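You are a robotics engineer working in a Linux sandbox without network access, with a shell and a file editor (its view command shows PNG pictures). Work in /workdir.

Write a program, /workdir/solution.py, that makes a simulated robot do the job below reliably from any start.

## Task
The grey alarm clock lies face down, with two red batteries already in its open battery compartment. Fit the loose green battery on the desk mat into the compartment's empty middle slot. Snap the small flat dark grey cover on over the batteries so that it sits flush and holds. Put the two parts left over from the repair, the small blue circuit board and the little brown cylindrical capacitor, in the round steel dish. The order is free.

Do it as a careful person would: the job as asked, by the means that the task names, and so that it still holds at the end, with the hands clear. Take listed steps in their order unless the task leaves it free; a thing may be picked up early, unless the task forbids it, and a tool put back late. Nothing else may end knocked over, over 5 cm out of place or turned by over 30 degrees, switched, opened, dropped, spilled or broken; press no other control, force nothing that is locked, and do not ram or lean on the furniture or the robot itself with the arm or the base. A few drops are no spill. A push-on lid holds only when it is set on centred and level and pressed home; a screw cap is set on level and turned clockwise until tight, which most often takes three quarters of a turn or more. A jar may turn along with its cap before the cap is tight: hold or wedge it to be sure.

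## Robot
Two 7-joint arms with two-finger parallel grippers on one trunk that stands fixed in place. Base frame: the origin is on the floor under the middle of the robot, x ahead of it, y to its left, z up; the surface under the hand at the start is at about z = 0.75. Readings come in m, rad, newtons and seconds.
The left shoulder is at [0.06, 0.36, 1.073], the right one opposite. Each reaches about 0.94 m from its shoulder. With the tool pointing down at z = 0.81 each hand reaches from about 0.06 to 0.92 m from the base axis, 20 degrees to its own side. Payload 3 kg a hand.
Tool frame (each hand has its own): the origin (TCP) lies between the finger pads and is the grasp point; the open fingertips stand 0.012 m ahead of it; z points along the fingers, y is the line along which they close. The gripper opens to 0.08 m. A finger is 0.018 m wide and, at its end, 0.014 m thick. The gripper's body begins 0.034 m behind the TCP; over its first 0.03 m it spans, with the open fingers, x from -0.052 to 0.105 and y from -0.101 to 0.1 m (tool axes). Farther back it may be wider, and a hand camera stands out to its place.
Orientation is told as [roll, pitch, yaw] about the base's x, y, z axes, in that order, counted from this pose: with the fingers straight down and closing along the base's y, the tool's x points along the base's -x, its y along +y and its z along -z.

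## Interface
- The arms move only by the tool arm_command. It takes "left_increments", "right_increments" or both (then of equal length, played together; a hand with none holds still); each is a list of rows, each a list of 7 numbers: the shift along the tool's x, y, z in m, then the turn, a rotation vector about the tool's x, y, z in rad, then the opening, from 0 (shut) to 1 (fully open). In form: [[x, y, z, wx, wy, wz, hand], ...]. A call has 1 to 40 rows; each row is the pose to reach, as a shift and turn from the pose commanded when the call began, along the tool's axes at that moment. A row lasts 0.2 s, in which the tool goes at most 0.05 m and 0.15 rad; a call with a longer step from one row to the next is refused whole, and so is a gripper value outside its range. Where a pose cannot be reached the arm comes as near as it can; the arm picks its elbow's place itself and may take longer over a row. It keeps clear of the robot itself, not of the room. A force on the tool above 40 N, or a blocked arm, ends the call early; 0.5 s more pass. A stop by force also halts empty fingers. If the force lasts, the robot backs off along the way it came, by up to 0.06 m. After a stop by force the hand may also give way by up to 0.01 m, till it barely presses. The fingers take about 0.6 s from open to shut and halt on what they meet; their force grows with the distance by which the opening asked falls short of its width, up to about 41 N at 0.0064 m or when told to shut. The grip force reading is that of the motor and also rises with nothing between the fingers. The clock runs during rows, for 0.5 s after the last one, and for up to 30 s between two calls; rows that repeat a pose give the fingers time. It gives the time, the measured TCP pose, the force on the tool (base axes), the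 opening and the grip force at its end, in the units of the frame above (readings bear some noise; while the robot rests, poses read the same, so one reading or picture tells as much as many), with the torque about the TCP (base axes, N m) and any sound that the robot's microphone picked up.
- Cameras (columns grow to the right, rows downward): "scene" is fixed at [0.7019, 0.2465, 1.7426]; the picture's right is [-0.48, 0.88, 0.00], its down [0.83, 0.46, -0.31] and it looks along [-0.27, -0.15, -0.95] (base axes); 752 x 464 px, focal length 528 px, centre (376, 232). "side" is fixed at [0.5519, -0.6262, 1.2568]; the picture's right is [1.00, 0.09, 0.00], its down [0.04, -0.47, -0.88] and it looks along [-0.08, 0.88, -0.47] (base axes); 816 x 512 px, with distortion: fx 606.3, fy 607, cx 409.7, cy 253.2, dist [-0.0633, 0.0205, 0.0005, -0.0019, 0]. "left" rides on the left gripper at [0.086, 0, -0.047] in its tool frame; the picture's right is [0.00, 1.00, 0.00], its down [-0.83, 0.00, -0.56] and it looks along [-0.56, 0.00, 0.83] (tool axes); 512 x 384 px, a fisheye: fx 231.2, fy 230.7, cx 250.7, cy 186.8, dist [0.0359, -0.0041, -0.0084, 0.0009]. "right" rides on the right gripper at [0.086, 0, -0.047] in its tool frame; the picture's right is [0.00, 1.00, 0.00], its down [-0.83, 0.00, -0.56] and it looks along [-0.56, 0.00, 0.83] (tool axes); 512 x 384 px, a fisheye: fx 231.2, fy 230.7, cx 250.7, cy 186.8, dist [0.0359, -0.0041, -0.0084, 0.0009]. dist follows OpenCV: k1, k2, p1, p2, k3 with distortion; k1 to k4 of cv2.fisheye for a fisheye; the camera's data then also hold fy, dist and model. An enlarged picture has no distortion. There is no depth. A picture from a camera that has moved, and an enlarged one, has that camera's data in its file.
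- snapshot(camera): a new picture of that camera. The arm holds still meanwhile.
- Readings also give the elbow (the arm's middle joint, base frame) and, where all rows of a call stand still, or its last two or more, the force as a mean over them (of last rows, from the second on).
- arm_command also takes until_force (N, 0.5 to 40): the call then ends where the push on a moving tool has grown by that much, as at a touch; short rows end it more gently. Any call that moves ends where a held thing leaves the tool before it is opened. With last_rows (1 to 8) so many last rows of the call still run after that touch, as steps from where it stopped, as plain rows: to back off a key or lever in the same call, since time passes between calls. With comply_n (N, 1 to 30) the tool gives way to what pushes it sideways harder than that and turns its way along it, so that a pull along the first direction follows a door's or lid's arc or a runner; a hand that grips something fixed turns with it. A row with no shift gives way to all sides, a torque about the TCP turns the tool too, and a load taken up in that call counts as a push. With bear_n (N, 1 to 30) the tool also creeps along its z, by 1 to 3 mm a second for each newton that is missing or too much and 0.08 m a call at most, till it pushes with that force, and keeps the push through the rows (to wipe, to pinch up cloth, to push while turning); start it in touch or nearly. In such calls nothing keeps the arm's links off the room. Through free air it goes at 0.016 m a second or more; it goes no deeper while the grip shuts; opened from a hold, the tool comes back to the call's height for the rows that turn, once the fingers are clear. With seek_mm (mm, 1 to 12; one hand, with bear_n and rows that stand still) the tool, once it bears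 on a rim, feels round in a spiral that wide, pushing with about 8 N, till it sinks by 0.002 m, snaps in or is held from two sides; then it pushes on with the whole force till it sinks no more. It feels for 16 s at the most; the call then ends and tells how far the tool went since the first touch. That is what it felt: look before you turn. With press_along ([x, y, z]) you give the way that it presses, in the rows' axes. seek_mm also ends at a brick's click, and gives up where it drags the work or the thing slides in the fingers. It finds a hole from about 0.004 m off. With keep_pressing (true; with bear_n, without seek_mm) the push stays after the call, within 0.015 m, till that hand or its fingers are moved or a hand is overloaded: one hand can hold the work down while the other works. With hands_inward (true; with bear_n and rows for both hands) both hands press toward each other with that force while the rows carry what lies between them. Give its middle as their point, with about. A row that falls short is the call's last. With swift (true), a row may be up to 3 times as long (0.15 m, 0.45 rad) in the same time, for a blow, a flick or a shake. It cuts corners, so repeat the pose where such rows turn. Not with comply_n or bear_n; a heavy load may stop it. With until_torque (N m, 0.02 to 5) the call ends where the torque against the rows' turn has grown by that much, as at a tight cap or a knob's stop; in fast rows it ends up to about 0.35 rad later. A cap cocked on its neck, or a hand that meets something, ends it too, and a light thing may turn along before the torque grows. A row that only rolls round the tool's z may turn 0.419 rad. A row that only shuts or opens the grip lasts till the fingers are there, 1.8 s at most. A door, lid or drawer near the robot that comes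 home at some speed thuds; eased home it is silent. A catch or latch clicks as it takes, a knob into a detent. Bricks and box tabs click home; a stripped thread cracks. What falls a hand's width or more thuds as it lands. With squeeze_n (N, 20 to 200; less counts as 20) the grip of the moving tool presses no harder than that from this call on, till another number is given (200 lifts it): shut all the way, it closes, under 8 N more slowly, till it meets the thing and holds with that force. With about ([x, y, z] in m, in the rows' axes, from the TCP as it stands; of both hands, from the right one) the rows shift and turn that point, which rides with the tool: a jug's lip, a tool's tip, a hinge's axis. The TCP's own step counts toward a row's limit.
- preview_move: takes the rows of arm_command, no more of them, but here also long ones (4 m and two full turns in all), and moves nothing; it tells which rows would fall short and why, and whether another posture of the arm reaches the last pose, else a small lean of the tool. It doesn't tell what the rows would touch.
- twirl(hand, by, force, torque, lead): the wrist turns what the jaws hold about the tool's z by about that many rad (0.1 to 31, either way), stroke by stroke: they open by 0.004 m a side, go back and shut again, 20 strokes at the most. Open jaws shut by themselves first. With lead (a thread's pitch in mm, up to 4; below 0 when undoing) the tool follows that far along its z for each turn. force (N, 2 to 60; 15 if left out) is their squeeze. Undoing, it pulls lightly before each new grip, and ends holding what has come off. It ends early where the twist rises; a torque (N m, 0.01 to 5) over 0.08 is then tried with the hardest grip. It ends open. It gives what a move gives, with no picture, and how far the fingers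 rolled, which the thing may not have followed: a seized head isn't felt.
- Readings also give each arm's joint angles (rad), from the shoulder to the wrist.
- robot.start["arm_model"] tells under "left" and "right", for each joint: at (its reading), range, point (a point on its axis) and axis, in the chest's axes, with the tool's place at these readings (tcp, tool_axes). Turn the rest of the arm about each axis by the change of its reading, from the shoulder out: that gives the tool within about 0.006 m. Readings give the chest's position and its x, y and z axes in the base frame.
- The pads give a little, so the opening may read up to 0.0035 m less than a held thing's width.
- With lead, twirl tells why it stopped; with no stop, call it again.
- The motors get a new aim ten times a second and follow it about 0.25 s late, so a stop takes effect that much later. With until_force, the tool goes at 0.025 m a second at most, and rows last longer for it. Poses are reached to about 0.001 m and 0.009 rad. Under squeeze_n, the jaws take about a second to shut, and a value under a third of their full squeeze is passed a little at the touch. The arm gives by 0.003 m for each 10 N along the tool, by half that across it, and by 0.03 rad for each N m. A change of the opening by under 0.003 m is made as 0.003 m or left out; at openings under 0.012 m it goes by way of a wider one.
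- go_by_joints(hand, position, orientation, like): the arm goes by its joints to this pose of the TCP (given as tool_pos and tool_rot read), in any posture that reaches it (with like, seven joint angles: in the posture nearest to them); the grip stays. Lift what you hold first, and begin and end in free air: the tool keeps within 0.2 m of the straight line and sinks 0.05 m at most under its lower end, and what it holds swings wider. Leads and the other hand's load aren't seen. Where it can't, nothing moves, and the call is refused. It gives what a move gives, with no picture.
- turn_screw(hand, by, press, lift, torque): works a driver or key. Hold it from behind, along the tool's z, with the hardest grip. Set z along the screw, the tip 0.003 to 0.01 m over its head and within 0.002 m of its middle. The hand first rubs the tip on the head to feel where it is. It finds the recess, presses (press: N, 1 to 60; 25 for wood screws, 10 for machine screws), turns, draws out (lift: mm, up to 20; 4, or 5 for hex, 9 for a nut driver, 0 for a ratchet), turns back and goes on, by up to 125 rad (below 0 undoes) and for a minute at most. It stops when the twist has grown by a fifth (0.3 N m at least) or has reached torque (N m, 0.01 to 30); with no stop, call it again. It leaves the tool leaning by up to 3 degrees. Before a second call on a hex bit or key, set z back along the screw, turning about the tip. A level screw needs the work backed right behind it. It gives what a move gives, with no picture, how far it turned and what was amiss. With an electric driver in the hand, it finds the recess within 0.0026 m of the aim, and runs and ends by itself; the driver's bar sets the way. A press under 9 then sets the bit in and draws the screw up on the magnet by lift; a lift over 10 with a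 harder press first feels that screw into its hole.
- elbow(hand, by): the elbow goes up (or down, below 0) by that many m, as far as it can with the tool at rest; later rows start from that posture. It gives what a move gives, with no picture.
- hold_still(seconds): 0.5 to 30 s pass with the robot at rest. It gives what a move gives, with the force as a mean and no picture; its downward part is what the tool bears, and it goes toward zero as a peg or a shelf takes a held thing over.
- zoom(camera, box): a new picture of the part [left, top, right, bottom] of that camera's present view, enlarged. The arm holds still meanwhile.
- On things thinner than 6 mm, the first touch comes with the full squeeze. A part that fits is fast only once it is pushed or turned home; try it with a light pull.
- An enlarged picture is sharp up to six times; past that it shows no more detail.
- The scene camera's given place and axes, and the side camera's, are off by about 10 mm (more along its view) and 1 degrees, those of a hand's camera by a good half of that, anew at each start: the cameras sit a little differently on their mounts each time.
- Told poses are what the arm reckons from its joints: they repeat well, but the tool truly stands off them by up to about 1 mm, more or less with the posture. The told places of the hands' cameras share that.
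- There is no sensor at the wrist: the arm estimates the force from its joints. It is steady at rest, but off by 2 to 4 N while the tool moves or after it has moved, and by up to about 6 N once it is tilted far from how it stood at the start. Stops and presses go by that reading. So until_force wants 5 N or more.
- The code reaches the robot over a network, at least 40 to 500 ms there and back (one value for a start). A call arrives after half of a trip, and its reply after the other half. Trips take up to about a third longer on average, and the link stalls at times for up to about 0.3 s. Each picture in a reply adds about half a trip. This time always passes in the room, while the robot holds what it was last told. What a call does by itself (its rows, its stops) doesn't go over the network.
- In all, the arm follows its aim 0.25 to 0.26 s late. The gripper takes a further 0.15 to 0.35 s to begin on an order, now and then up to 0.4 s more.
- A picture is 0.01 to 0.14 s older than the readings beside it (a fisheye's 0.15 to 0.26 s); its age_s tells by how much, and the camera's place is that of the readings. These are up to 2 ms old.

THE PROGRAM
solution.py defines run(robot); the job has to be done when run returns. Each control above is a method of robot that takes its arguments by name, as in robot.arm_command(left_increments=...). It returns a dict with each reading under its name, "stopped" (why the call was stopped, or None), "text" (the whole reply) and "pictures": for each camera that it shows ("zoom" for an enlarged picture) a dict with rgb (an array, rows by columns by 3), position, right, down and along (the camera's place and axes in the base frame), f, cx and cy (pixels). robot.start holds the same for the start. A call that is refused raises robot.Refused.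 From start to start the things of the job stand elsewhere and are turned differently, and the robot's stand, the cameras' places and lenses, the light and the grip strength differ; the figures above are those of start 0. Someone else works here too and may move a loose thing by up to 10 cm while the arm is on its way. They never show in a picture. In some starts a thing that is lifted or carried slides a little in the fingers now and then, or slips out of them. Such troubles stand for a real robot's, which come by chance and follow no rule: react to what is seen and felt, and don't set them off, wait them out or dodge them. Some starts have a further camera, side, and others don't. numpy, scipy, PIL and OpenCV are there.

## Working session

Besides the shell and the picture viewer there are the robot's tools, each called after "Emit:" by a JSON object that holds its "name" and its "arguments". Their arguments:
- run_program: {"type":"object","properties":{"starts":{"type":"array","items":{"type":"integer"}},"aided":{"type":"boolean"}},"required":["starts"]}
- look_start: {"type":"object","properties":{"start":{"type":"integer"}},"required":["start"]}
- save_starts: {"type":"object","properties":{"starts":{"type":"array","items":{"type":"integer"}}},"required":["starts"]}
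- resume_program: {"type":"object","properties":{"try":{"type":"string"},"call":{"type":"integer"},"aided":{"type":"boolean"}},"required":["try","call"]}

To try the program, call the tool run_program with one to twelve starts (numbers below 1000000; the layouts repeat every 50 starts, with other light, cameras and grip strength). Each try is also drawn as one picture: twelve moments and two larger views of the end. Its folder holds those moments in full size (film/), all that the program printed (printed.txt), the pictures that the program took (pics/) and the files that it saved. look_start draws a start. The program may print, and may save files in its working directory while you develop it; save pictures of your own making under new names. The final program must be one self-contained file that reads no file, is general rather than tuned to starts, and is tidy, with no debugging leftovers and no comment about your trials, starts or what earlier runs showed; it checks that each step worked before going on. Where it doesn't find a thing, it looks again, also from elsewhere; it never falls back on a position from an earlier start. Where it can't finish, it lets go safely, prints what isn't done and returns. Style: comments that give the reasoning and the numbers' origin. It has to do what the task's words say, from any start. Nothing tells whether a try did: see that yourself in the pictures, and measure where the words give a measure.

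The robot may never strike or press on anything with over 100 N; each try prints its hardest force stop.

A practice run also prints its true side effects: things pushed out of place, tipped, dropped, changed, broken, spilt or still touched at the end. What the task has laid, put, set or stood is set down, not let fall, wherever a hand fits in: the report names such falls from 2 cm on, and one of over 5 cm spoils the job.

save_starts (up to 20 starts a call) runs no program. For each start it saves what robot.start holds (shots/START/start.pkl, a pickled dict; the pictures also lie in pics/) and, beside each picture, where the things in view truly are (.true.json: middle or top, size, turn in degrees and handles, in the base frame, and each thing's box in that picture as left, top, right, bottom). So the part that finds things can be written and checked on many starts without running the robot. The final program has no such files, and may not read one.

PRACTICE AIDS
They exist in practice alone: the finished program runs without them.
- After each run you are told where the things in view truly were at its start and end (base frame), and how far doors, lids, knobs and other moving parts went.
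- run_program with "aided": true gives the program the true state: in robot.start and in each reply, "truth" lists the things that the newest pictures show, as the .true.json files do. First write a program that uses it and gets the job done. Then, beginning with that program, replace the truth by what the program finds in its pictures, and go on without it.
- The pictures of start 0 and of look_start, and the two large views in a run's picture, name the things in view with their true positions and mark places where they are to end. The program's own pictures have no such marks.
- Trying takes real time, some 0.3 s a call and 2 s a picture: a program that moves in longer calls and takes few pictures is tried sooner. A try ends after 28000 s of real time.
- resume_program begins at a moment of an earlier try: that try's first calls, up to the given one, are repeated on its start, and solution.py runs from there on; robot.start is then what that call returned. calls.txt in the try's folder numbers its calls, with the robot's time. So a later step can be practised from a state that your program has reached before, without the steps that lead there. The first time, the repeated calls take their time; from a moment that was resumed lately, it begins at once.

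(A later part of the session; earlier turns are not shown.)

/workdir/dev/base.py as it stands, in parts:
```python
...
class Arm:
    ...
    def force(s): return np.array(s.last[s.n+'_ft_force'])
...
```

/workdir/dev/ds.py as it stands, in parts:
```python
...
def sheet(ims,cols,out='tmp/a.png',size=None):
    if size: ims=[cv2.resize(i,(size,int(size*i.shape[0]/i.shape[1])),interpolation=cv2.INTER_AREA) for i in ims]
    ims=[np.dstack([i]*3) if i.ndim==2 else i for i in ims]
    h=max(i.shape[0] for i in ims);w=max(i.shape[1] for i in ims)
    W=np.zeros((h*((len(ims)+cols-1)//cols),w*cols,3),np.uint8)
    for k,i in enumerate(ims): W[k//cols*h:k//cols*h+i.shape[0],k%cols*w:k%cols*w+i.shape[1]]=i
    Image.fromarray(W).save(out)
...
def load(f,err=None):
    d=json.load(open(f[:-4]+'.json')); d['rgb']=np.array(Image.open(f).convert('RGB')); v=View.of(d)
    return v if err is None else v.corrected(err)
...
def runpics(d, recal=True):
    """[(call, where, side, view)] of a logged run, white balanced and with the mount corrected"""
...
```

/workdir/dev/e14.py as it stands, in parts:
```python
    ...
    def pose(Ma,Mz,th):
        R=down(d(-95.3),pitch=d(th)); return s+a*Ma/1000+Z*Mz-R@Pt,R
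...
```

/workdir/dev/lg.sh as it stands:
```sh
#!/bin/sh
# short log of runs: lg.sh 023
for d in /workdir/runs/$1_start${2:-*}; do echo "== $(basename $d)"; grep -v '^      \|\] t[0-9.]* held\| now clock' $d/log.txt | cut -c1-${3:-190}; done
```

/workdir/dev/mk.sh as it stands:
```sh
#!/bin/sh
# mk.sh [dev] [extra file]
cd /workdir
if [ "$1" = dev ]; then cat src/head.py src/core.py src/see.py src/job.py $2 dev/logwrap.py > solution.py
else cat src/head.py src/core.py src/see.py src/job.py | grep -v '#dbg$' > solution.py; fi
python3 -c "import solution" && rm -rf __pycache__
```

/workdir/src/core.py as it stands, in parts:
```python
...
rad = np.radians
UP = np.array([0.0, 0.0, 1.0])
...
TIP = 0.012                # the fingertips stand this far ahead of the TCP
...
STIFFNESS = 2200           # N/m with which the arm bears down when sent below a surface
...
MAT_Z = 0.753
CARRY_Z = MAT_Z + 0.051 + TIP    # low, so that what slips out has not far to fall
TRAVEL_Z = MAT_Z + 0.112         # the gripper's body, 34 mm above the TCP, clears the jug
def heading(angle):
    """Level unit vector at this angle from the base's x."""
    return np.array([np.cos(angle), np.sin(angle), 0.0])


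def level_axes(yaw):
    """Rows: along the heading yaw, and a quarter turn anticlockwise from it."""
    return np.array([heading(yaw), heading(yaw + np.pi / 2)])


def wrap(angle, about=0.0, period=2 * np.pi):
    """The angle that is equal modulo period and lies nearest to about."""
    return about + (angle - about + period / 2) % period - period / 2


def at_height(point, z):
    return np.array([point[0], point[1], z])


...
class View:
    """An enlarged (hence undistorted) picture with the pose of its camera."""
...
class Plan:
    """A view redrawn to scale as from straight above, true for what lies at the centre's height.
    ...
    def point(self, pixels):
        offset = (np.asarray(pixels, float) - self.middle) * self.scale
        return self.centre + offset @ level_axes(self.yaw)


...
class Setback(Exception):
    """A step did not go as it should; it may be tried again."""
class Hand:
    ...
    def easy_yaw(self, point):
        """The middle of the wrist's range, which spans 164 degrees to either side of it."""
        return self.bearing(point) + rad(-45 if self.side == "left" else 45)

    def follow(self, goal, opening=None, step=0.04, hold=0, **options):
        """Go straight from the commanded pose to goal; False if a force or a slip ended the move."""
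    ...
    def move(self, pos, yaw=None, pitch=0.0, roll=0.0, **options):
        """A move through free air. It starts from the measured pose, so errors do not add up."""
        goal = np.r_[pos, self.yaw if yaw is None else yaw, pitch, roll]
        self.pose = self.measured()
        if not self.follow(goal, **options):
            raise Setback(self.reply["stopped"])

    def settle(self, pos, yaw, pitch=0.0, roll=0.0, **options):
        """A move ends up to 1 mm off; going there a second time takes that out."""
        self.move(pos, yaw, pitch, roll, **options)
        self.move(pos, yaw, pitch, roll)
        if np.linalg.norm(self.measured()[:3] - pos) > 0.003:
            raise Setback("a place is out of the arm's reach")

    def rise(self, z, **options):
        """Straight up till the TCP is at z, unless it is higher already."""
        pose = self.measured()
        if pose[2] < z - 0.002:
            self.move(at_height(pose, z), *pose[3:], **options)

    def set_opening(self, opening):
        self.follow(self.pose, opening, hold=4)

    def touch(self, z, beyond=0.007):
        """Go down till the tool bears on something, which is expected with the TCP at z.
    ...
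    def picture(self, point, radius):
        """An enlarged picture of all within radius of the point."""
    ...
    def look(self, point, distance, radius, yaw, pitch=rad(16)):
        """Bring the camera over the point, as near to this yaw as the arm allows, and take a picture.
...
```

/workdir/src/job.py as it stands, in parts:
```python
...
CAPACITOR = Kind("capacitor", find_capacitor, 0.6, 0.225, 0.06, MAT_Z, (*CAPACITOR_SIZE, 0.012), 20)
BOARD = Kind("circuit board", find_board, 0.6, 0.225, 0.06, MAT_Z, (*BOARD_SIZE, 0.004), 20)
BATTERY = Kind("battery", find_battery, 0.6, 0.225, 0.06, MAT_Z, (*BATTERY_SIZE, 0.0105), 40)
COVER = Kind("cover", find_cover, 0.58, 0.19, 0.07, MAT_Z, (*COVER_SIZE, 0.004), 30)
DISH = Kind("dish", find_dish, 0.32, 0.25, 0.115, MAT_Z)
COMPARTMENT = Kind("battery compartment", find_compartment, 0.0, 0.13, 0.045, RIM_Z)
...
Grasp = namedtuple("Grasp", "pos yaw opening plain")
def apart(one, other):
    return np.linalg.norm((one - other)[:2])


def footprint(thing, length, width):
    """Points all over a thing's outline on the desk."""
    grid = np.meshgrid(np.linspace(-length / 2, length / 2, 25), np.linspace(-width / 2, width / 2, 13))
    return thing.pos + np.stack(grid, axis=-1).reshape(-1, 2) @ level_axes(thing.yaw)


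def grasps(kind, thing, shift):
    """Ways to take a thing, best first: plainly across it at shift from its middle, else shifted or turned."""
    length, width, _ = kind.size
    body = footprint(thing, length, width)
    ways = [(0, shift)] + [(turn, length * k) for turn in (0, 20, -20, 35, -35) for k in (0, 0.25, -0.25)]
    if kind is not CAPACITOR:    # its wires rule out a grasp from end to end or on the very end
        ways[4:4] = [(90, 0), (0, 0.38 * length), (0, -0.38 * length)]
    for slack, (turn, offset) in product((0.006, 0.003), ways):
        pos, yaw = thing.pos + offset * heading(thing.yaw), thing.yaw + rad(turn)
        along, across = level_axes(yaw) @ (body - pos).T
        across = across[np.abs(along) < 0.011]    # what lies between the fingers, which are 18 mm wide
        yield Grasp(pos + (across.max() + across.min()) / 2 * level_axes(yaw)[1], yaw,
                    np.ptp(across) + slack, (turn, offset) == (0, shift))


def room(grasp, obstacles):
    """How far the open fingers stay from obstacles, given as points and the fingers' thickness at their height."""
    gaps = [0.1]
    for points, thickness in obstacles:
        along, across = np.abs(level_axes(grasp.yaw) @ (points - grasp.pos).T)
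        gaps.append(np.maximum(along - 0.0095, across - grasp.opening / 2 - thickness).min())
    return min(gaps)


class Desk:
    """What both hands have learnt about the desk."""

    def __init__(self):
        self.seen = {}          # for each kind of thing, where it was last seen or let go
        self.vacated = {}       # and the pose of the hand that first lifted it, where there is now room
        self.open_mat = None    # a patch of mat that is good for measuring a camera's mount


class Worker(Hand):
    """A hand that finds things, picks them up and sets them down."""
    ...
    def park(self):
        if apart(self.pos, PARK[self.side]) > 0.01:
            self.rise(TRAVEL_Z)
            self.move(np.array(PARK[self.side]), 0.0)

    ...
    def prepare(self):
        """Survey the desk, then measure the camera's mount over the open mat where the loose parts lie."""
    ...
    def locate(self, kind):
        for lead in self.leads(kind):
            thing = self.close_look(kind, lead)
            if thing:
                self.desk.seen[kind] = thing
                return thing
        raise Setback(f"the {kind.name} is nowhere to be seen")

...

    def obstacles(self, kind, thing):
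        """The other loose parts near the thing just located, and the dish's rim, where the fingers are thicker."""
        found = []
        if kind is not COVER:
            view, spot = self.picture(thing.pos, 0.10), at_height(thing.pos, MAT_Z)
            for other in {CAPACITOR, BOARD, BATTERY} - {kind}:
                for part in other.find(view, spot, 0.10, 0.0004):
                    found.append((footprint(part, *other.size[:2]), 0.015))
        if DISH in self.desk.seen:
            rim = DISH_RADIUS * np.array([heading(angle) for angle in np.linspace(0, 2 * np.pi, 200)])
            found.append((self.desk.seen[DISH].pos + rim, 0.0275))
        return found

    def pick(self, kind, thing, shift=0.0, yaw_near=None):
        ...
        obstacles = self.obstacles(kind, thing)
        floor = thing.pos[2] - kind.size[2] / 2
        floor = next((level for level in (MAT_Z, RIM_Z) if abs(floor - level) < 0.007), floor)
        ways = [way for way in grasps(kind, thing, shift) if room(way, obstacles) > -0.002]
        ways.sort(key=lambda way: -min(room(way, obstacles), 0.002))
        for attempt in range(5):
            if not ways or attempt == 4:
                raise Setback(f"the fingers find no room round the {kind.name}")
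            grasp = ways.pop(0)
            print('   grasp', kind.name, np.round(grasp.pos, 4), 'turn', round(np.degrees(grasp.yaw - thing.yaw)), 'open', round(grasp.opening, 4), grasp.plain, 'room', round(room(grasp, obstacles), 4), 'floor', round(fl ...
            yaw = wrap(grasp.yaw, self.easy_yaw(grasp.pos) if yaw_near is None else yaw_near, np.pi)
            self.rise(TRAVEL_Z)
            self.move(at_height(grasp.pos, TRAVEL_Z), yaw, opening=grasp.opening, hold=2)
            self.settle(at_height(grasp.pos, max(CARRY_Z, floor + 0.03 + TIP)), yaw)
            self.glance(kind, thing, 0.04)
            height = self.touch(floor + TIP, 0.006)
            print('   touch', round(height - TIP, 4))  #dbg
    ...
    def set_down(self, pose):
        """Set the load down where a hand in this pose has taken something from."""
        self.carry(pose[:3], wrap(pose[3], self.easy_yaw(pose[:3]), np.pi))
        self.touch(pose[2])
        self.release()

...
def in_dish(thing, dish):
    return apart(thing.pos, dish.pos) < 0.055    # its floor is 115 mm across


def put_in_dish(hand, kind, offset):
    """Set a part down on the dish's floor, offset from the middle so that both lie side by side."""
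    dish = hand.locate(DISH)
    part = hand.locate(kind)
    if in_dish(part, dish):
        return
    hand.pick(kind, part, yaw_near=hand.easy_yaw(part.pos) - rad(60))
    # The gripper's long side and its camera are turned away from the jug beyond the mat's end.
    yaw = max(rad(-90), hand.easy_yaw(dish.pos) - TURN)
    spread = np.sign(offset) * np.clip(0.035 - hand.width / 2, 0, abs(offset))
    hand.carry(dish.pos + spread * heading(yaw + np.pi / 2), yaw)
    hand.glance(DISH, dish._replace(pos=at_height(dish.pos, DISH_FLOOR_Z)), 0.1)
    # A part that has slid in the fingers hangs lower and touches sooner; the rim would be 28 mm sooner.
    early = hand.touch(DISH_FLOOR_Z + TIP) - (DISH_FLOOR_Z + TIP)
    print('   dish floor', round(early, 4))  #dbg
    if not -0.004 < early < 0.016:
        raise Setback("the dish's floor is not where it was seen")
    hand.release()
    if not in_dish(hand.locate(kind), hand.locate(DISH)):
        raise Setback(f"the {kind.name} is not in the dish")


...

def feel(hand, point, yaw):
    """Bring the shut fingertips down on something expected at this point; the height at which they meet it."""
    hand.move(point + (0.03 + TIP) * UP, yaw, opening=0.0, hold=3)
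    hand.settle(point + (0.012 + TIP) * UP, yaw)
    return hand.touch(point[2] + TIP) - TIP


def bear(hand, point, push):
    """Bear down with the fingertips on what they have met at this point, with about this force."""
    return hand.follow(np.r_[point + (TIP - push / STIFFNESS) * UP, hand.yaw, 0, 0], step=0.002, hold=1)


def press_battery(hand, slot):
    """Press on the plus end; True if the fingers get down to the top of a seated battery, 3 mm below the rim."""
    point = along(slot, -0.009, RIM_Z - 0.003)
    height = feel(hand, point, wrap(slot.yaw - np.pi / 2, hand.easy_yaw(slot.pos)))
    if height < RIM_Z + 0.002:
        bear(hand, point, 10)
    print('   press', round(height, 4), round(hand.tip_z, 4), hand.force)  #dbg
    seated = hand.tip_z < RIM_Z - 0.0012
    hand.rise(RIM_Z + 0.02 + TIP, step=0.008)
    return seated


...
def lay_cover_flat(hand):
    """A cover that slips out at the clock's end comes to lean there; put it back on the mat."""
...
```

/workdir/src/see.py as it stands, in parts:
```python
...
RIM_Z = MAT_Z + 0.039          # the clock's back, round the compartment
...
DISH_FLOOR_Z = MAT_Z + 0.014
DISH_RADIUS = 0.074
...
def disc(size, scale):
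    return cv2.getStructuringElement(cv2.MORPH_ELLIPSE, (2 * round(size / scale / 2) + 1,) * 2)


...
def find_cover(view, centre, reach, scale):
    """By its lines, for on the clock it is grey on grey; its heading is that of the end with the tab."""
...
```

```bash
cd /workdir; cat > dev/x_stereo.py <<'EOF'

def run(robot):
    import pickle
    desk = Desk()
    left, right = Worker(robot, "left", desk), Worker(robot, "right", desk)
    right.park(); left.prepare(); slot = left.locate(COMPARTMENT)
    s = at_height(slot.pos, MAT_Z); out = []
    dish = [np.array(t['centre']) for t in robot.start['truth'] if t['name'] == 'steel parts dish'][0]
    spots = [s + [0, 0.195, 0], s + [0.005, 0.125, 0], s + [0.02, -0.11, 0], s + [-0.08, -0.11, 0], s + [-0.03, -0.21, 0], at_height(dish, MAT_Z) + [-0.08, 0, 0], desk.open_mat]
    for k, p in enumerate(spots):
        yaw = left.easy_yaw(p) + rad([40, -30, 0][k % 3])
        a = left.look(p, 0.225, 0.10, yaw)
        left.move(left.pos + 0.03 * heading(left.yaw + np.pi / 2), left.yaw, left.pose[4], hold=1)
        b = left.picture(p, 0.10)
        out.append((p, a.__dict__, b.__dict__))
    pickle.dump(out, open('stereo.pkl', 'wb'))
EOF
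dev/mk.sh dev dev/x_stereo.py
```

```text
(no output)
```

Emit:
{"name": "run_program", "arguments": {"starts": [9,27], "aided": true}}

```text
start 9: the program ran to its end; ended at 69 s after 54 calls; force stops 0; side effects: none; picture: runs/027_start9/film.png
truly, at the start (base frame, m): small battery middle [0.436, -0.028, 0.758], turned 52.0 degrees; centre clock battery slot top [0.553, 0.225, 0.779], turned -95.0 degrees; alarm clock middle [0.555, 0.246, 0.772], turned -95.0 degrees; salvaged circuit board middle [0.376, -0.131, 0.757], turned 157.0 degrees; steel parts dish middle [0.63, -0.1, 0.774], turned -90.0 degrees; capacitor middle [0.529, -0.051, 0.759], turned -81.0 degrees; test lead plug middle [0.436, 0.29, 0.787], turned -5.0 degrees; test lead plug middle [0.435, 0.276, 0.787], turned -5.0 degrees; range dial middle [0.431, 0.325, 0.783], turned to 135.0 degrees (shut 0.0, open 270.0); monitor power button middle [0.87, -0.027, 0.963], slid to -0.0 (shut 0.0, open 0.002); multimeter middle [0.431, 0.329, 0.766], turned -5.0 degrees; ribbon cable middle [0.517, 0.246, 0.777], its own corners [[0.514, 0.254, 0.762], [0.514, 0.237, 0.762], [0.527, 0.237, 0.788], [0.528, 0.254, 0.788]], 53% lying open; small battery middle [0.541, 0.227, 0.785], turned -92.0 degrees; test probe middle [0.507, 0.321, 0.759], turned -88.0 degrees; small battery middle [0.564, 0.224, 0.785], turned -92.0 degrees; space key middle [0.617, 0.325, 0.782], slid to -0.0 (shut 0.0, open 0.004)
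truly, at the end (base frame, m): small battery middle [0.436, -0.028, 0.758], turned 52.0 degrees; centre clock battery slot top [0.553, 0.225, 0.779], turned -95.0 degrees; alarm clock middle [0.555, 0.246, 0.772], turned -95.0 degrees; salvaged circuit board middle [0.376, -0.131, 0.757], turned 157.0 degrees; steel parts dish middle [0.63, -0.1, 0.774], turned -90.0 degrees; capacitor middle [0.529, -0.051, 0.759], turned -81.0 degrees; menu mouse button middle [0.535, 0.044, 0.775], slid to -0.0 (shut 0.0, open 0.001); scroll wheel middle [0.531, 0.06, 0.777], turned to -0.0 degrees (shut 0.0, open 360.0); keypad enter key middle [0.618, 0.037, 0.782], slid to -0.0 (shut 0.0, open 0.004); computer mouse middle [0.497, 0.061, 0.773], turned -91.0 degrees; keypad period key middle [0.609, 0.056, 0.782], slid to -0.0 (shut 0.0, open 0.004); main mouse button middle [0.536, 0.076, 0.775], slid to -0.0 (shut 0.0, open 0.001); keypad three key middle [0.628, 0.056, 0.782], slid to -0.0 (shut 0.0, open 0.004); keypad plus key middle [0.656, 0.036, 0.782], slid to -0.0 (shut 0.0, open 0.004); keypad six key middle [0.647, 0.055, 0.782], slid to -0.0 (shut 0.0, open 0.004); keypad two key middle [0.628, 0.075, 0.782], slid to -0.0 (shut 0.0, open 0.004)
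truly, parts that move: range dial turns from 0 (shut) to 270 (open) degrees: 135 at the start, 135 to 135 on the way, 135 at the end; monitor power button slides from 0 (shut) to 2 (open) mm: -0 at the start, -0 to -0 on the way, -0 at the end; space key slides from 0 (shut) to 4 (open) mm: -0 at the start, -0 to -0 on the way, -0 at the end; shift key slides from 0 (shut) to 4 (open) mm: -0 at the start, -0 to -0 on the way, -0 at the end; a key slides from 0 (shut) to 4 (open) mm: -0 at the start, -0 to -0 on the way, -0 at the end; z key slides from 0 (shut) to 4 (open) mm: -0 at the start, -0 to -0 on the way, -0 at the end; caps key slides from 0 (shut) to 4 (open) mm: -0 at the start, -0 to -0 on the way, -0 at the end; sys key slides from 0 (shut) to 4 (open) mm: -0 at the start, -0 to -0 on the way, -0 at the end

start 27: the program ran to its end; ended at 78 s after 54 calls; force stops 0; side effects: none; picture: runs/027_start27/film.png
truly, at the start (base frame, m): small battery middle [0.422, -0.116, 0.758], turned 85.0 degrees; centre clock battery slot top [0.553, 0.225, 0.779], turned -95.0 degrees; alarm clock middle [0.555, 0.246, 0.772], turned -95.0 degrees; salvaged circuit board middle [0.379, -0.118, 0.757], turned 84.0 degrees; steel parts dish middle [0.63, -0.1, 0.774], turned -90.0 degrees; capacitor middle [0.411, -0.053, 0.759], turned -49.0 degrees; test lead plug middle [0.436, 0.29, 0.787], turned -5.0 degrees; test lead plug middle [0.435, 0.276, 0.787], turned -5.0 degrees; range dial middle [0.431, 0.325, 0.783], turned to 135.0 degrees (shut 0.0, open 270.0); ribbon cable middle [0.517, 0.246, 0.777], its own corners [[0.514, 0.254, 0.762], [0.514, 0.237, 0.762], [0.527, 0.237, 0.788], [0.528, 0.254, 0.788]], 53% lying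 open; multimeter middle [0.431, 0.329, 0.766], turned -5.0 degrees; small battery middle [0.541, 0.227, 0.785], turned -92.0 degrees; test probe middle [0.507, 0.321, 0.759], turned -88.0 degrees; small battery middle [0.564, 0.224, 0.785], turned -92.0 degrees; space key middle [0.617, 0.325, 0.782], slid to -0.0 (shut 0.0, open 0.004); clock circuit board middle [0.499, 0.239, 0.757], turned -90.0 degrees
truly, at the end (base frame, m): small battery middle [0.422, -0.116, 0.758], turned 85.0 degrees; centre clock battery slot top [0.553, 0.225, 0.779], turned -95.0 degrees; alarm clock middle [0.555, 0.246, 0.772], turned -95.0 degrees; salvaged circuit board middle [0.379, -0.118, 0.757], turned 84.0 degrees; steel parts dish middle [0.63, -0.1, 0.774], turned -90.0 degrees; capacitor middle [0.411, -0.053, 0.759], turned -49.0 degrees; menu mouse button middle [0.535, 0.044, 0.775], slid to -0.0 (shut 0.0, open 0.001); computer mouse middle [0.497, 0.061, 0.773], turned -91.0 degrees; scroll wheel middle [0.531, 0.06, 0.777], turned to -0.0 degrees (shut 0.0, open 360.0); main mouse button middle [0.536, 0.076, 0.775], slid to -0.0 (shut 0.0, open 0.001); keypad enter key middle [0.618, 0.037, 0.782], slid to -0.0 (shut 0.0, open 0.004); keypad period key middle [0.609, 0.056, 0.782], slid to -0.0 (shut 0.0, open 0.004); plastic jug middle [0.584, -0.363, 0.818], turned -10.0 degrees; keypad three key middle [0.628, 0.056, 0.782], slid to -0.0 (shut 0.0, open 0.004); keypad plus key middle [0.656, 0.036, 0.782], slid to -0.0 (shut 0.0, open 0.004); keypad six key middle [0.647, 0.055, 0.782], slid to -0.0 (shut 0.0, open 0.004)
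truly, parts that move: range dial turns from 0 (shut) to 270 (open) degrees: 135 at the start, 135 to 135 on the way, 135 at the end; space key slides from 0 (shut) to 4 (open) mm: -0 at the start, -0 to -0 on the way, -0 at the end; a key slides from 0 (shut) to 4 (open) mm: -0 at the start, -0 to -0 on the way, -0 at the end; shift key slides from 0 (shut) to 4 (open) mm: -0 at the start, -0 to -0 on the way, -0 at the end; z key slides from 0 (shut) to 4 (open) mm: -0 at the start, -0 to -0 on the way, -0 at the end; caps key slides from 0 (shut) to 4 (open) mm: -0 at the start, -0 to -0 on the way, -0 at the end; sys key slides from 0 (shut) to 4 (open) mm: -0 at the start, -0 to -0 on the way, -0 at the end; s key slides from 0 (shut) to 4 (open) mm: -0 at the start, -0 to -0 on the way, -0 at the end
```

```bash
cd /workdir; cat > tmp/st1.py <<'EOF'
exec(open('dev/ds.py').read())
def relief(view, other, centre, scale=0.0005):
    base = other.position - view.position
    yaw = np.arctan2(base[1], base[0])
    plans = [Plan(v, centre, 0.09, scale, yaw) for v in (view, other)]
    grey = [np.uint8(255*(cv2.cvtColor(p.rgb, cv2.COLOR_RGB2GRAY)/255)**0.6) for p in plans]
    shift = cv2.StereoSGBM_create(-4, 32, 7, P1=200, P2=2000, disp12MaxDiff=1, uniquenessRatio=5, speckleWindowSize=200, speckleRange=1, preFilterCap=31, mode=cv2.STEREO_SGBM_MODE_HH).compute(*grey) / 16 * scale
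    h = (view.position[2] - centre[2]) * shift / (shift + np.hypot(*base[:2]))
    return plans[0], np.where(shift > -4.5*scale, h, np.nan)
ims=[]
for f in sorted(glob.glob('runs/027*/stereo.pkl')):
    A=[];B=[]
    for p,a,b in pickle.load(open(f,'rb')):
        plan,h=relief(View(**a),View(**b),p)
        c=cv2.applyColorMap(np.uint8(np.clip((np.nan_to_num(h)+0.005)/0.05,0,1)*255),cv2.COLORMAP_TURBO)[...,::-1].copy(); c[np.isnan(h)]=255
        A.append(plan.rgb);B.append(c)
    ims+=A+B
sheet(ims,7,size=230)
EOF
python3 tmp/st1.py
```

```text
(no output)
```

View /workdir/tmp/a.png

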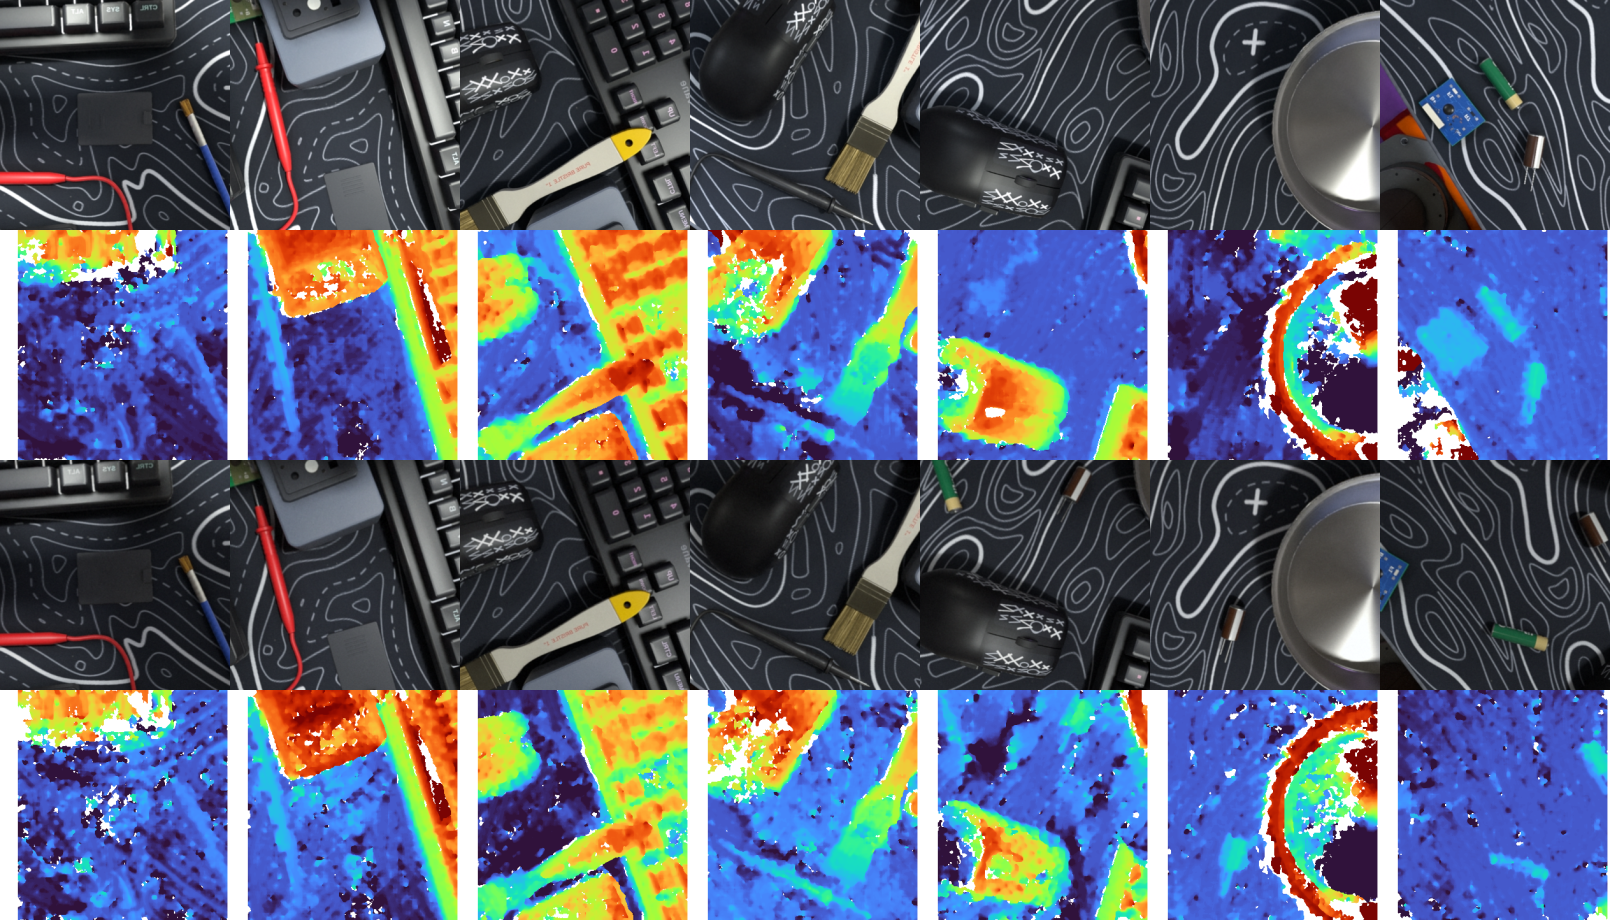

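```bash
cd /workdir; python3 - <<'EOF'
def rep(s,a,b):
    assert s.count(a)==1,(s.count(a),a); return s.replace(a,b)
s=open('src/see.py').read()
s+='''

def raised_points(view, other, centre, least):
    """Points on all that stands at least this high above the mat, by the parallax between two level views."""
    base, scale = (other.position - view.position)[:2], 0.0005
    plans = [Plan(v, at_height(centre, MAT_Z), 0.095, scale, np.arctan2(base[1], base[0])) for v in (view, other)]
    greys = [np.uint8(16 * np.sqrt(cv2.cvtColor(plan.rgb, cv2.COLOR_RGB2GRAY), dtype=float)) for plan in plans]
    matcher = cv2.StereoSGBM_create(-3, 32, 7, P1=200, P2=2000, disp12MaxDiff=1, preFilterCap=31, uniquenessRatio=5,
                                    speckleWindowSize=200, speckleRange=1, mode=cv2.STEREO_SGBM_MODE_HH)
    shift = matcher.compute(*greys) / 16 * scale
    share = shift / (shift + np.linalg.norm(base))    # of the way from the mat up to the camera
    high = (share * (view.position[2] - MAT_Z) > least) & plans[0].seen & plans[1].seen
    pixels = 2 * np.argwhere(cv2.morphologyEx(high.astype(np.uint8), cv2.MORPH_OPEN, disc(0.005, scale))[::2, ::2])
    ground = plans[0].point(pixels[:, ::-1])
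    return ground + (view.position - ground) * share[pixels[:, 0], pixels[:, 1], None]
'''
open('src/see.py','w').write(s)

s=open('src/job.py').read()
s=rep(s,s[s.index('def grasps'):s.index('class Desk')],'''def grasps(kind, thing, shift):
    """Ways to take a thing, best first: plainly across it at shift from its middle, else shifted or turned."""
    length, width, _ = kind.size
    body = footprint(thing, length, width)
    ways = [(0, shift, 0)] + [(turn, length * k, 0) for turn in (0, 20, -20, 35, -35) for k in (0, 0.25, -0.25)]
    if kind is not CAPACITOR:    # its wires rule out a grasp from end to end or on the very end
        ways[4:4] = [(90, 0, 0), (0, 0.38 * length, 0), (0, -0.38 * length, 0), (90, 0, 0.007), (90, 0, -0.007)]
    for slack, (turn, *offset) in product((0.006, 0.003), ways):
        pos, yaw = thing.pos + offset @ level_axes(thing.yaw), thing.yaw + rad(turn)
        along, across = level_axes(yaw) @ (body - pos).T
        across = across[np.abs(along) < 0.011]    # what lies between the fingers, which are 18 mm wide
        yield Grasp(pos + (across.max() + across.min()) / 2 * level_axes(yaw)[1], yaw,
                    np.ptp(across) + slack, [turn, *offset] == [0, shift, 0])


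def room(grasp, obstacles, shift=0.0):
    """How far the fingers, shifted so, stay from obstacles: points whose z counts from the fingertips."""
    along, across = np.abs(level_axes(grasp.yaw) @ (obstacles - grasp.pos - shift).T)
    thickness = np.interp(obstacles[:, 2], [0.018, 0.035], [0.015, 0.0265])    # measured in the hand's pictures
    return np.maximum(along - 0.0095, across - grasp.opening / 2 - thickness).min(initial=0.1)


''')
s=rep(s,s[s.index('    def obstacles'):s.index("            grasp = ways.pop(0)")],'''    def obstacles(self, kind, thing, floor):
        """What stands above the floor round the thing just located: the other loose parts, and all that is tall."""
        spot = at_height(thing.pos, MAT_Z)
        view = self.look(spot, 0.225, 0.10, self.yaw)
        self.move(self.pos + 0.05 * heading(self.yaw + np.pi / 2), self.yaw, self.pose[4], hold=1)
        points = raised_points(view, self.picture(spot, 0.10), spot, floor - MAT_Z + 0.012)    # the noise is 4 mm
        own = (np.abs((points - thing.pos) @ level_axes(thing.yaw).T) < np.array(kind.size[:2]) / 2 + 0.004).all(axis=1)
        points = [points[~own] - floor * UP]
        for other in {CAPACITOR, BOARD, BATTERY} - {kind}:
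            for part in other.find(view, spot, 0.10, 0.0004):
                if floor < part.pos[2] < floor + 0.012:
                    points.append(footprint(part, *other.size[:2]) - floor * UP)
        return np.concatenate(points)

    def feel(self, point, yaw):
        """Bring the shut fingertips down on something expected at this point; the height at which they meet it."""
        self.rise(CARRY_Z + 0.015)
        self.move(at_height(point, max(point[2] + 0.03 + TIP, CARRY_Z + 0.015)), yaw, opening=0.0, hold=3)
        self.settle(at_height(point, max(point[2] + 0.012 + TIP, CARRY_Z)), yaw)
        return self.touch(point[2] + TIP) - TIP

    def bear(self, point, push, **options):
        """Bear down with the fingertips on what they have met at this point, with about this force."""
        goal = np.r_[point + (TIP - push / STIFFNESS) * UP, self.yaw, 0, 0]
        return self.follow(goal, step=0.002, hold=1, **options)

    def drag(self, point, yaw, shift):
        """Slide a thing by this shift with the shut fingertips on top of it, at this point."""
        height = self.feel(point, wrap(yaw, self.easy_yaw(point), np.pi))
        print('   drag', np.round(point, 4), np.round(shift, 3), round(height, 4))  #dbg
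        if abs(height - point[2]) < 0.009:
            self.bear(at_height(point, height), 7)
            self.bear(at_height(point + shift, height), 7, until_force=15)
            print('   dragged', self.force)  #dbg
        self.rise(self.pos[2] + 0.01, step=0.003)
        self.rise(TRAVEL_Z)

    def make_room(self, kind, thing, floor, obstacles):
        """Drag a thing that the fingers do not fit round to the nearest place where they do."""
        holds = [Grasp(thing.pos + np.array([a * kind.size[0], b]) @ level_axes(thing.yaw), thing.yaw + turn, 0.0, False)
                 for a, b, turn in product((0, 0.3, -0.3), (0, 0.007, -0.007), (0, np.pi / 2))]
        hold = max(holds, key=lambda hold: min(room(hold, obstacles), 0.003))
        plain = next(grasps(kind, thing, 0.0))
        shifts = [far * heading(rad(angle)) for far in (0.015, 0.03, 0.045) for angle in range(0, 360, 15)]
        shift = max(shifts, key=lambda shift: min(room(plain, obstacles, shift), 0.008)
                    + 3 * min(room(hold, obstacles, shift / 2), room(hold, obstacles, shift), 0.0))
        if room(hold, obstacles) > -0.002:
            self.drag(at_height(hold.pos, floor + kind.size[2]), hold.yaw, shift)
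            self.desk.seen[kind] = thing._replace(pos=thing.pos + shift)

    def pick(self, kind, thing, shift=0.0, yaw_near=None):
        """Lift the thing just located; True if it lay on the mat and could be taken plainly."""
        floor = thing.pos[2] - kind.size[2] / 2
        floor = next((level for level in (MAT_Z, RIM_Z) if abs(floor - level) < 0.007), floor)
        obstacles = self.obstacles(kind, thing, floor)
        ways = [way for way in grasps(kind, thing, shift) if room(way, obstacles) > -0.002]
        ways.sort(key=lambda way: -min(room(way, obstacles), 0.002))
        for attempt in range(4):
            if not ways or attempt == 3:
                self.make_room(kind, thing, floor, obstacles)
                raise Setback(f"the fingers find no room round the {kind.name}")
''')
s=rep(s,s[s.index('def feel(hand'):s.index('def press_battery')],'')
s=s.replace('feel(hand, ','hand.feel(').replace('bear(hand, ','hand.bear(')
s=rep(s,'''def put_in_dish(hand, kind, offset):
    """Set a part down on the dish's floor, offset from the middle so that both lie side by side."""
    dish = hand.locate(DISH)
    part = hand.locate(kind)
    if in_dish(part, dish):
        return
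''','''def slide_dish(hand, dish, part):
    """Slide the dish 3 cm away from a part that has come to lie under its flaring wall."""
    away = hand_free = np.arctan2(*(dish.pos - part.pos)[1::-1])
    hand.drag(at_height(dish.pos + 0.03 * heading(away), DISH_FLOOR_Z), away, 0.03 * heading(away))
    raise Setback("the dish was in the way")


def put_in_dish(hand, kind, offset):
    """Set a part down on the dish's floor, offset from the middle so that both lie side by side."""
    dish = hand.locate(DISH)
    try:
        part = hand.locate(kind)
    except Setback:
        if kind in hand.desk.seen and 0.055 < apart(hand.desk.seen[kind].pos, dish.pos) < 0.16:
            slide_dish(hand, dish, hand.desk.seen[kind])
        raise
    if in_dish(part, dish):
        return
    if apart(part.pos, dish.pos) < DISH_RADIUS + 0.012:
        slide_dish(hand, dish, part)
''')
open('src/job.py','w').write(s)
EOF
cat > dev/x_drop.py <<'EOF'

def dropper(hand, kind, places):
    """practice only: the next carries of this kind end with the fingers opened at these places"""
    carry = hand.carry
    def hooked(point, yaw):
        import inspect
        names = [f.function for f in inspect.stack()]
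        if hand.load is kind and places and 'set_down' not in names:
            p = places.pop(0)(); print('DROP', kind.name, np.round(p, 3))
            frac = min(1, apart(p, hand.pos) / max(apart(point, hand.pos), 1e-3))
            carry(p, hand.yaw + frac * (yaw - hand.yaw)); hand.set_opening(hand.width + 0.01)
            raise Setback('dropped on purpose')
        carry(point, yaw)
    hand.carry = hooked
EOF
cat dev/x_drop.py > dev/x_lean.py; cat >> dev/x_lean.py <<'EOF'

def run(robot):
    desk = Desk()
    left, right = Worker(robot, "left", desk), Worker(robot, "right", desk)
    right.park(); left.prepare(); slot = left.locate(COMPARTMENT)
    P = [lambda d=d: slot.pos + [d[0], d[1], 0] for d in ((0.013, 0.128), (0.003, 0.112), (0.003, 0.104), (0.003, 0.097), (0.004, 0.090))]
    dropper(left, COVER, P)
    def step(hand):
        try: cover = hand.locate(COVER)
        except Setback:
            lay_cover_flat(hand); cover = hand.locate(COVER)
        hand.pick(COVER, cover, yaw_near=hand.easy_yaw(cover.pos) + rad(60))
        hand.carry(hand.pos, hand.yaw); hand.set_down(desk.vacated[COVER])
    print(attempt(left, right, step, 12))
EOF
dev/mk.sh dev dev/x_lean.py
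```

```text
(no output)
```

Emit:
{"name": "run_program", "arguments": {"starts": [103], "aided": true}}

```text
start 103: the program ran to its end; ended at 531 s after 295 calls; force stops 0; side effects: none; picture: runs/028_start103/film.png
truly, at the start (base frame, m): small battery middle [0.545, -0.042, 0.758], turned -85.0 degrees; centre clock battery slot top [0.653, 0.225, 0.779], turned -95.0 degrees; alarm clock middle [0.655, 0.246, 0.772], turned -95.0 degrees; salvaged circuit board middle [0.528, -0.115, 0.757], turned 130.0 degrees; steel parts dish middle [0.73, -0.1, 0.774], turned -90.0 degrees; capacitor middle [0.62, -0.067, 0.759], turned -56.0 degrees; test lead plug middle [0.535, 0.277, 0.787], turned -5.0 degrees; test lead plug middle [0.536, 0.29, 0.787], turned -5.0 degrees; range dial middle [0.531, 0.325, 0.783], turned to 135.0 degrees (shut 0.0, open 270.0); multimeter middle [0.531, 0.329, 0.766], turned -5.0 degrees; ribbon cable middle [0.617, 0.246, 0.777], its own corners [[0.614, 0.254, 0.762], [0.614, 0.237, 0.762], [0.627, 0.238, 0.788], [0.628, 0.255, 0.788]], 53% lying open; small battery middle [0.641, 0.227, 0.785], turned -92.0 degrees; clock circuit board middle [0.599, 0.24, 0.757], turned -90.0 degrees; test probe middle [0.607, 0.321, 0.759], turned -88.0 degrees; small battery middle [0.664, 0.225, 0.785], turned -92.0 degrees; test probe middle [0.523, 0.151, 0.759], turned 79.0 degrees
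truly, at the end (base frame, m): small battery middle [0.545, -0.042, 0.758], turned -85.0 degrees; centre clock battery slot top [0.653, 0.225, 0.779], turned -96.0 degrees; alarm clock middle [0.655, 0.245, 0.772], turned -96.0 degrees; salvaged circuit board middle [0.553, -0.203, 0.757], turned 134.0 degrees; steel parts dish middle [0.73, -0.1, 0.774], turned -90.0 degrees; capacitor middle [0.62, -0.067, 0.759], turned -56.0 degrees; battery cover middle [0.65, 0.418, 0.755], turned 90.0 degrees; sys key middle [0.72, 0.421, 0.782], slid to -0.0 (shut 0.0, open 0.004); alt key middle [0.719, 0.397, 0.782], slid to -0.0 (shut 0.0, open 0.004); ctrl key middle [0.721, 0.444, 0.782], slid to -0.0 (shut 0.0, open 0.004); z key middle [0.739, 0.403, 0.782], slid to -0.0 (shut 0.0, open 0.004); shift key middle [0.74, 0.434, 0.782], slid to -0.0 (shut 0.0, open 0.004); x key middle [0.738, 0.384, 0.782], slid to -0.0 (shut 0.0, open 0.004); test probe middle [0.607, 0.321, 0.759], turned -88.0 degrees; c key middle [0.737, 0.365, 0.782], slid to -0.0 (shut 0.0, open 0.004); fine brush middle [0.586, 0.505, 0.756], turned -22.0 degrees
truly, parts that move: range dial turns from 0 (shut) to 270 (open) degrees: 135 at the start, 135 to 135 on the way, 135 at the end; sys key slides from 0 (shut) to 4 (open) mm: -0 at the start, -0 to -0 on the way, -0 at the end; alt key slides from 0 (shut) to 4 (open) mm: -0 at the start, -0 to -0 on the way, -0 at the end; ctrl key slides from 0 (shut) to 4 (open) mm: -0 at the start, -0 to -0 on the way, -0 at the end; z key slides from 0 (shut) to 4 (open) mm: -0 at the start, -0 to -0 on the way, -0 at the end; shift key slides from 0 (shut) to 4 (open) mm: -0 at the start, -0 to -0 on the way, -0 at the end; x key slides from 0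 (shut) to 4 (open) mm: -0 at the start, -0 to -0 on the way, -0 at the end; c key slides from 0 (shut) to 4 (open) mm: -0 at the start, -0 to -0 on the way, -0 at the end
```

```bash
cd /workdir; cat > dev/l.sh <<'EOF'
#!/bin/sh
/workdir/dev/lg.sh $1 "$2" 300 | sed 's/np.float64//g; s/array//g; s/<attempt//; s/<_run_code.*//' | grep -av "mount\| fit " | cut -c1-${3:-150}
EOF
chmod +x dev/l.sh; dev/l.sh 028 103
```

```text
== 028_start103
    [8] t16.1 JUMP pcb [0.544, -0.172, 0.757] 134.0 0 [0.753, 0.761] from [0.528, -0.115, 0.757] look<calibration_views<prepare
    [10] t17.3 JUMP pcb [0.553, -0.203, 0.757] 134.0 0 [0.753, 0.761] from [0.544, -0.172, 0.757] rise<look<calibration_views<prepare
[31]    grasp cover [0.6493 0.4197 0.756 ] turn 0 open 0.046 True room 0.009 floor 0.753
[35]    glance cover (([ 0.3, -1.2,  0. ]), (0.0), 0.67)
[37]    touch 0.753
[40] DROP cover [0.665 0.353 0.792]
    [43] t72.9 JUMP cov [0.665, 0.353, 0.755] -90.0 0 [0.753, 0.757] from [0.665, 0.354, 0.806] set_opening<hooked<step
[43] SETBACK dropped on purpose
[63]    grasp cover [0.6651 0.3752 0.756 ] turn 0 open 0.043 False room -0.0014 floor 0.753
[68]    glance cover (([-0.3,  6.6,  0. ]), (-0.5), 0.44)
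[70]    touch 0.7741
[70]    grasp cover [0.6622 0.3658 0.756 ] turn 35 open 0.0589 False room -0.0017 floor 0.753
[76]    glance cover (([-0.9,  0.6,  0. ]), (0.0), 0.58)
[78]    touch 0.774
[84]    drag [0.6649 0.3535 0.757 ] [-0.014  0.004  0.   ] 0.7548
    [86] t154.2 JUMP cov [0.653, 0.354, 0.755] -91.0 0 [0.753, 0.757] from [0.665, 0.353, 0.755] bear<drag<make_room<pick<step
[86]    dragged [ 3.2 -5.6  5.1]
[88] SETBACK the fingers find no room round the cover
[94]    grasp cover [0.6522 0.3544 0.756 ] turn 0 open 0.046 True room 0.0054 floor 0.753
[99]    glance cover (([-0.3, -1.5,  0. ]), (-0.5), 0.44)
[101]    touch 0.7532
[104] DROP cover [0.655 0.337 0.792]
    [107] t188.0 JUMP cov [0.657, 0.344, 0.772] -95.0 36 [0.753, 0.79] from [0.656, 0.338, 0.805] set_opening<hooked<step
[107] SETBACK dropped on purpose
[140]    grasp cover [0.6555 0.341  0.7702] turn 0 open 0.046 True room 0.0077 floor 0.7682
[145]    glance cover (([ 1.2, 10.3,  4.2]), (93.0), 0.25)
[145] SETBACK the cover is no longer where it was
[170]    grasp cover [0.6554 0.3405 0.7702] turn 0 open 0.046 True room 0.0075 floor 0.7682
[175]    glance cover (([ 1.2, 10.2,  4.8]), (93.5), 0.24)
[177]    touch 0.7615
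[180] DROP cover [0.655 0.329 0.792]
    [183] t324.1 JUMP cov [0.655, 0.344, 0.772] -95.0 36 [0.753, 0.79] from [0.655, 0.334, 0.807] set_opening<hooked<step
[183] SETBACK dropped on purpose
[199]    grasp cover [0.6547 0.3404 0.7702] turn 0 open 0.046 True room 0.0024 floor 0.7682
[204]    glance cover (([ 2. , 10.5,  4.2]), (93.0), 0.24)
[206]    touch 0.7631
[209] DROP cover [0.655 0.322 0.792]
    [212] t376.2 JUMP cov [0.657, 0.344, 0.772] -95.0 36 [0.753, 0.79] from [0.656, 0.326, 0.807] set_opening<hooked<step
[212] SETBACK dropped on purpose
[244]    grasp cover [0.6578 0.3544 0.7702] turn 0 open 0.046 False room 0.0056 floor 0.7682
[249]    glance cover (([-12.9, -18.3, -14.2]), (-93.0), 0.4)
[251]    touch 0.7621
[254] DROP cover [0.656 0.315 0.792]
    [257] t460.7 JUMP cov [0.656, 0.304, 0.791] -96.0 11 [0.784, 0.799] from [0.655, 0.304, 0.808] set_opening<hooked<step
[257] SETBACK dropped on purpose
[277]    grasp cover [0.6561 0.3034 0.7892] turn 0 open 0.046 True room 0.1 floor 0.792
[282]    glance cover (([-0.2,  4. ,  3.5]), (0.5), 0.3)
[283]    touch 0.7863
    [293] t527.5 SLID cov [-0.3 -0.1 10.4 -0.1  0.  -0.1 39.4] [0.65, 0.419, 0.755] [0.753, 0.757] touch<set_down<step
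[295] None
calls 295 pics 77 t 531.1 cpu 74
```

```bash
cd /workdir; grep -a "pic \|lean" runs/028_start103/log.txt | sed -n '/\[110\]/,/\[145\]/p' | cut -c1-130; python3 - <<'EOF'
exec(open('dev/ds.py').read())
P=runpics('runs/028_start103')
ims=[]
for c,w,s,v in P:
    if 108<c<140 or 183<c<199:
        r=list(find_cover(v,np.array([0.657,0.344,MAT_Z]),0.04,0.0002 if v.position[2]<1 else 0.0008))[0]
        print(c,w[8:40],v.position,r.pos,round(np.degrees(r.yaw)),round(r.score,2))
        if v.position[2]<1: ims.append(v.rgb)
sheet(ims[:8],4,size=360)
EOF
```

```text
   fit 15 [0.12 0.23 0.37] [ 4.7 -1.9  1.2 -4.1 -5.5 -2.4 -0. ] [ 4.2 -2.1  0.8 -5.9 -1.9 -3.4  0.2] 0.9
117 look<close_look<locate<step<atte [0.6552 0.3575 0.9421] [0.6573 0.3401 0.756 ] 90 0.52
119 look<close_look<locate<step<atte [0.6564 0.4057 0.9343] [0.6541 0.3413 0.7656] 84 0.56
121 look<leads<locate<step<attempt [0.6555 0.3568 1.0518] [0.6634 0.3368 0.756 ] 174 0.49
123 look<close_look<locate<step<atte [0.839  0.2412 0.9408] [0.6659 0.2847 0.8003] 538 0.0
125 look<close_look<locate<step<atte [0.8791 0.2673 0.9348] [0.7451 0.2922 0.7983] 358 0.05
128 look<survey<leads<locate<step<at [0.5785 0.4251 1.1324] [0.6578 0.3392 0.756 ] 90 0.66
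130 look<survey<leads<locate<step<at [0.5765 0.1744 1.1309] [0.6746 0.312  0.756 ] 176 0.42
132 look<survey<leads<locate<step<at [ 0.4973 -0.0956  1.1315] [0.595  0.2418 0.81  ] 538 0.0
134 look<close_look<locate<step<atte [0.662  0.342  0.9418] [0.6516 0.3422 0.756 ] 78 0.45
136 look<close_look<locate<step<atte [0.662  0.39   0.9351] [0.6555 0.3407 0.7702] 87 0.6
138 look<obstacles<pick<step<attempt [0.6583 0.3431 0.9766] [0.6621 0.3375 0.7715] 354 0.37
193 look<close_look<locate<step<atte [0.6595 0.3424 0.9426] [0.6504 0.3413 0.756 ] 78 0.46
195 look<close_look<locate<step<atte [0.6612 0.3902 0.9345] [0.6546 0.3402 0.7702] 87 0.59
197 look<obstacles<pick<step<attempt [0.6587 0.3439 0.9767] [0.6542 0.3478 0.7783] 448 0.39
```

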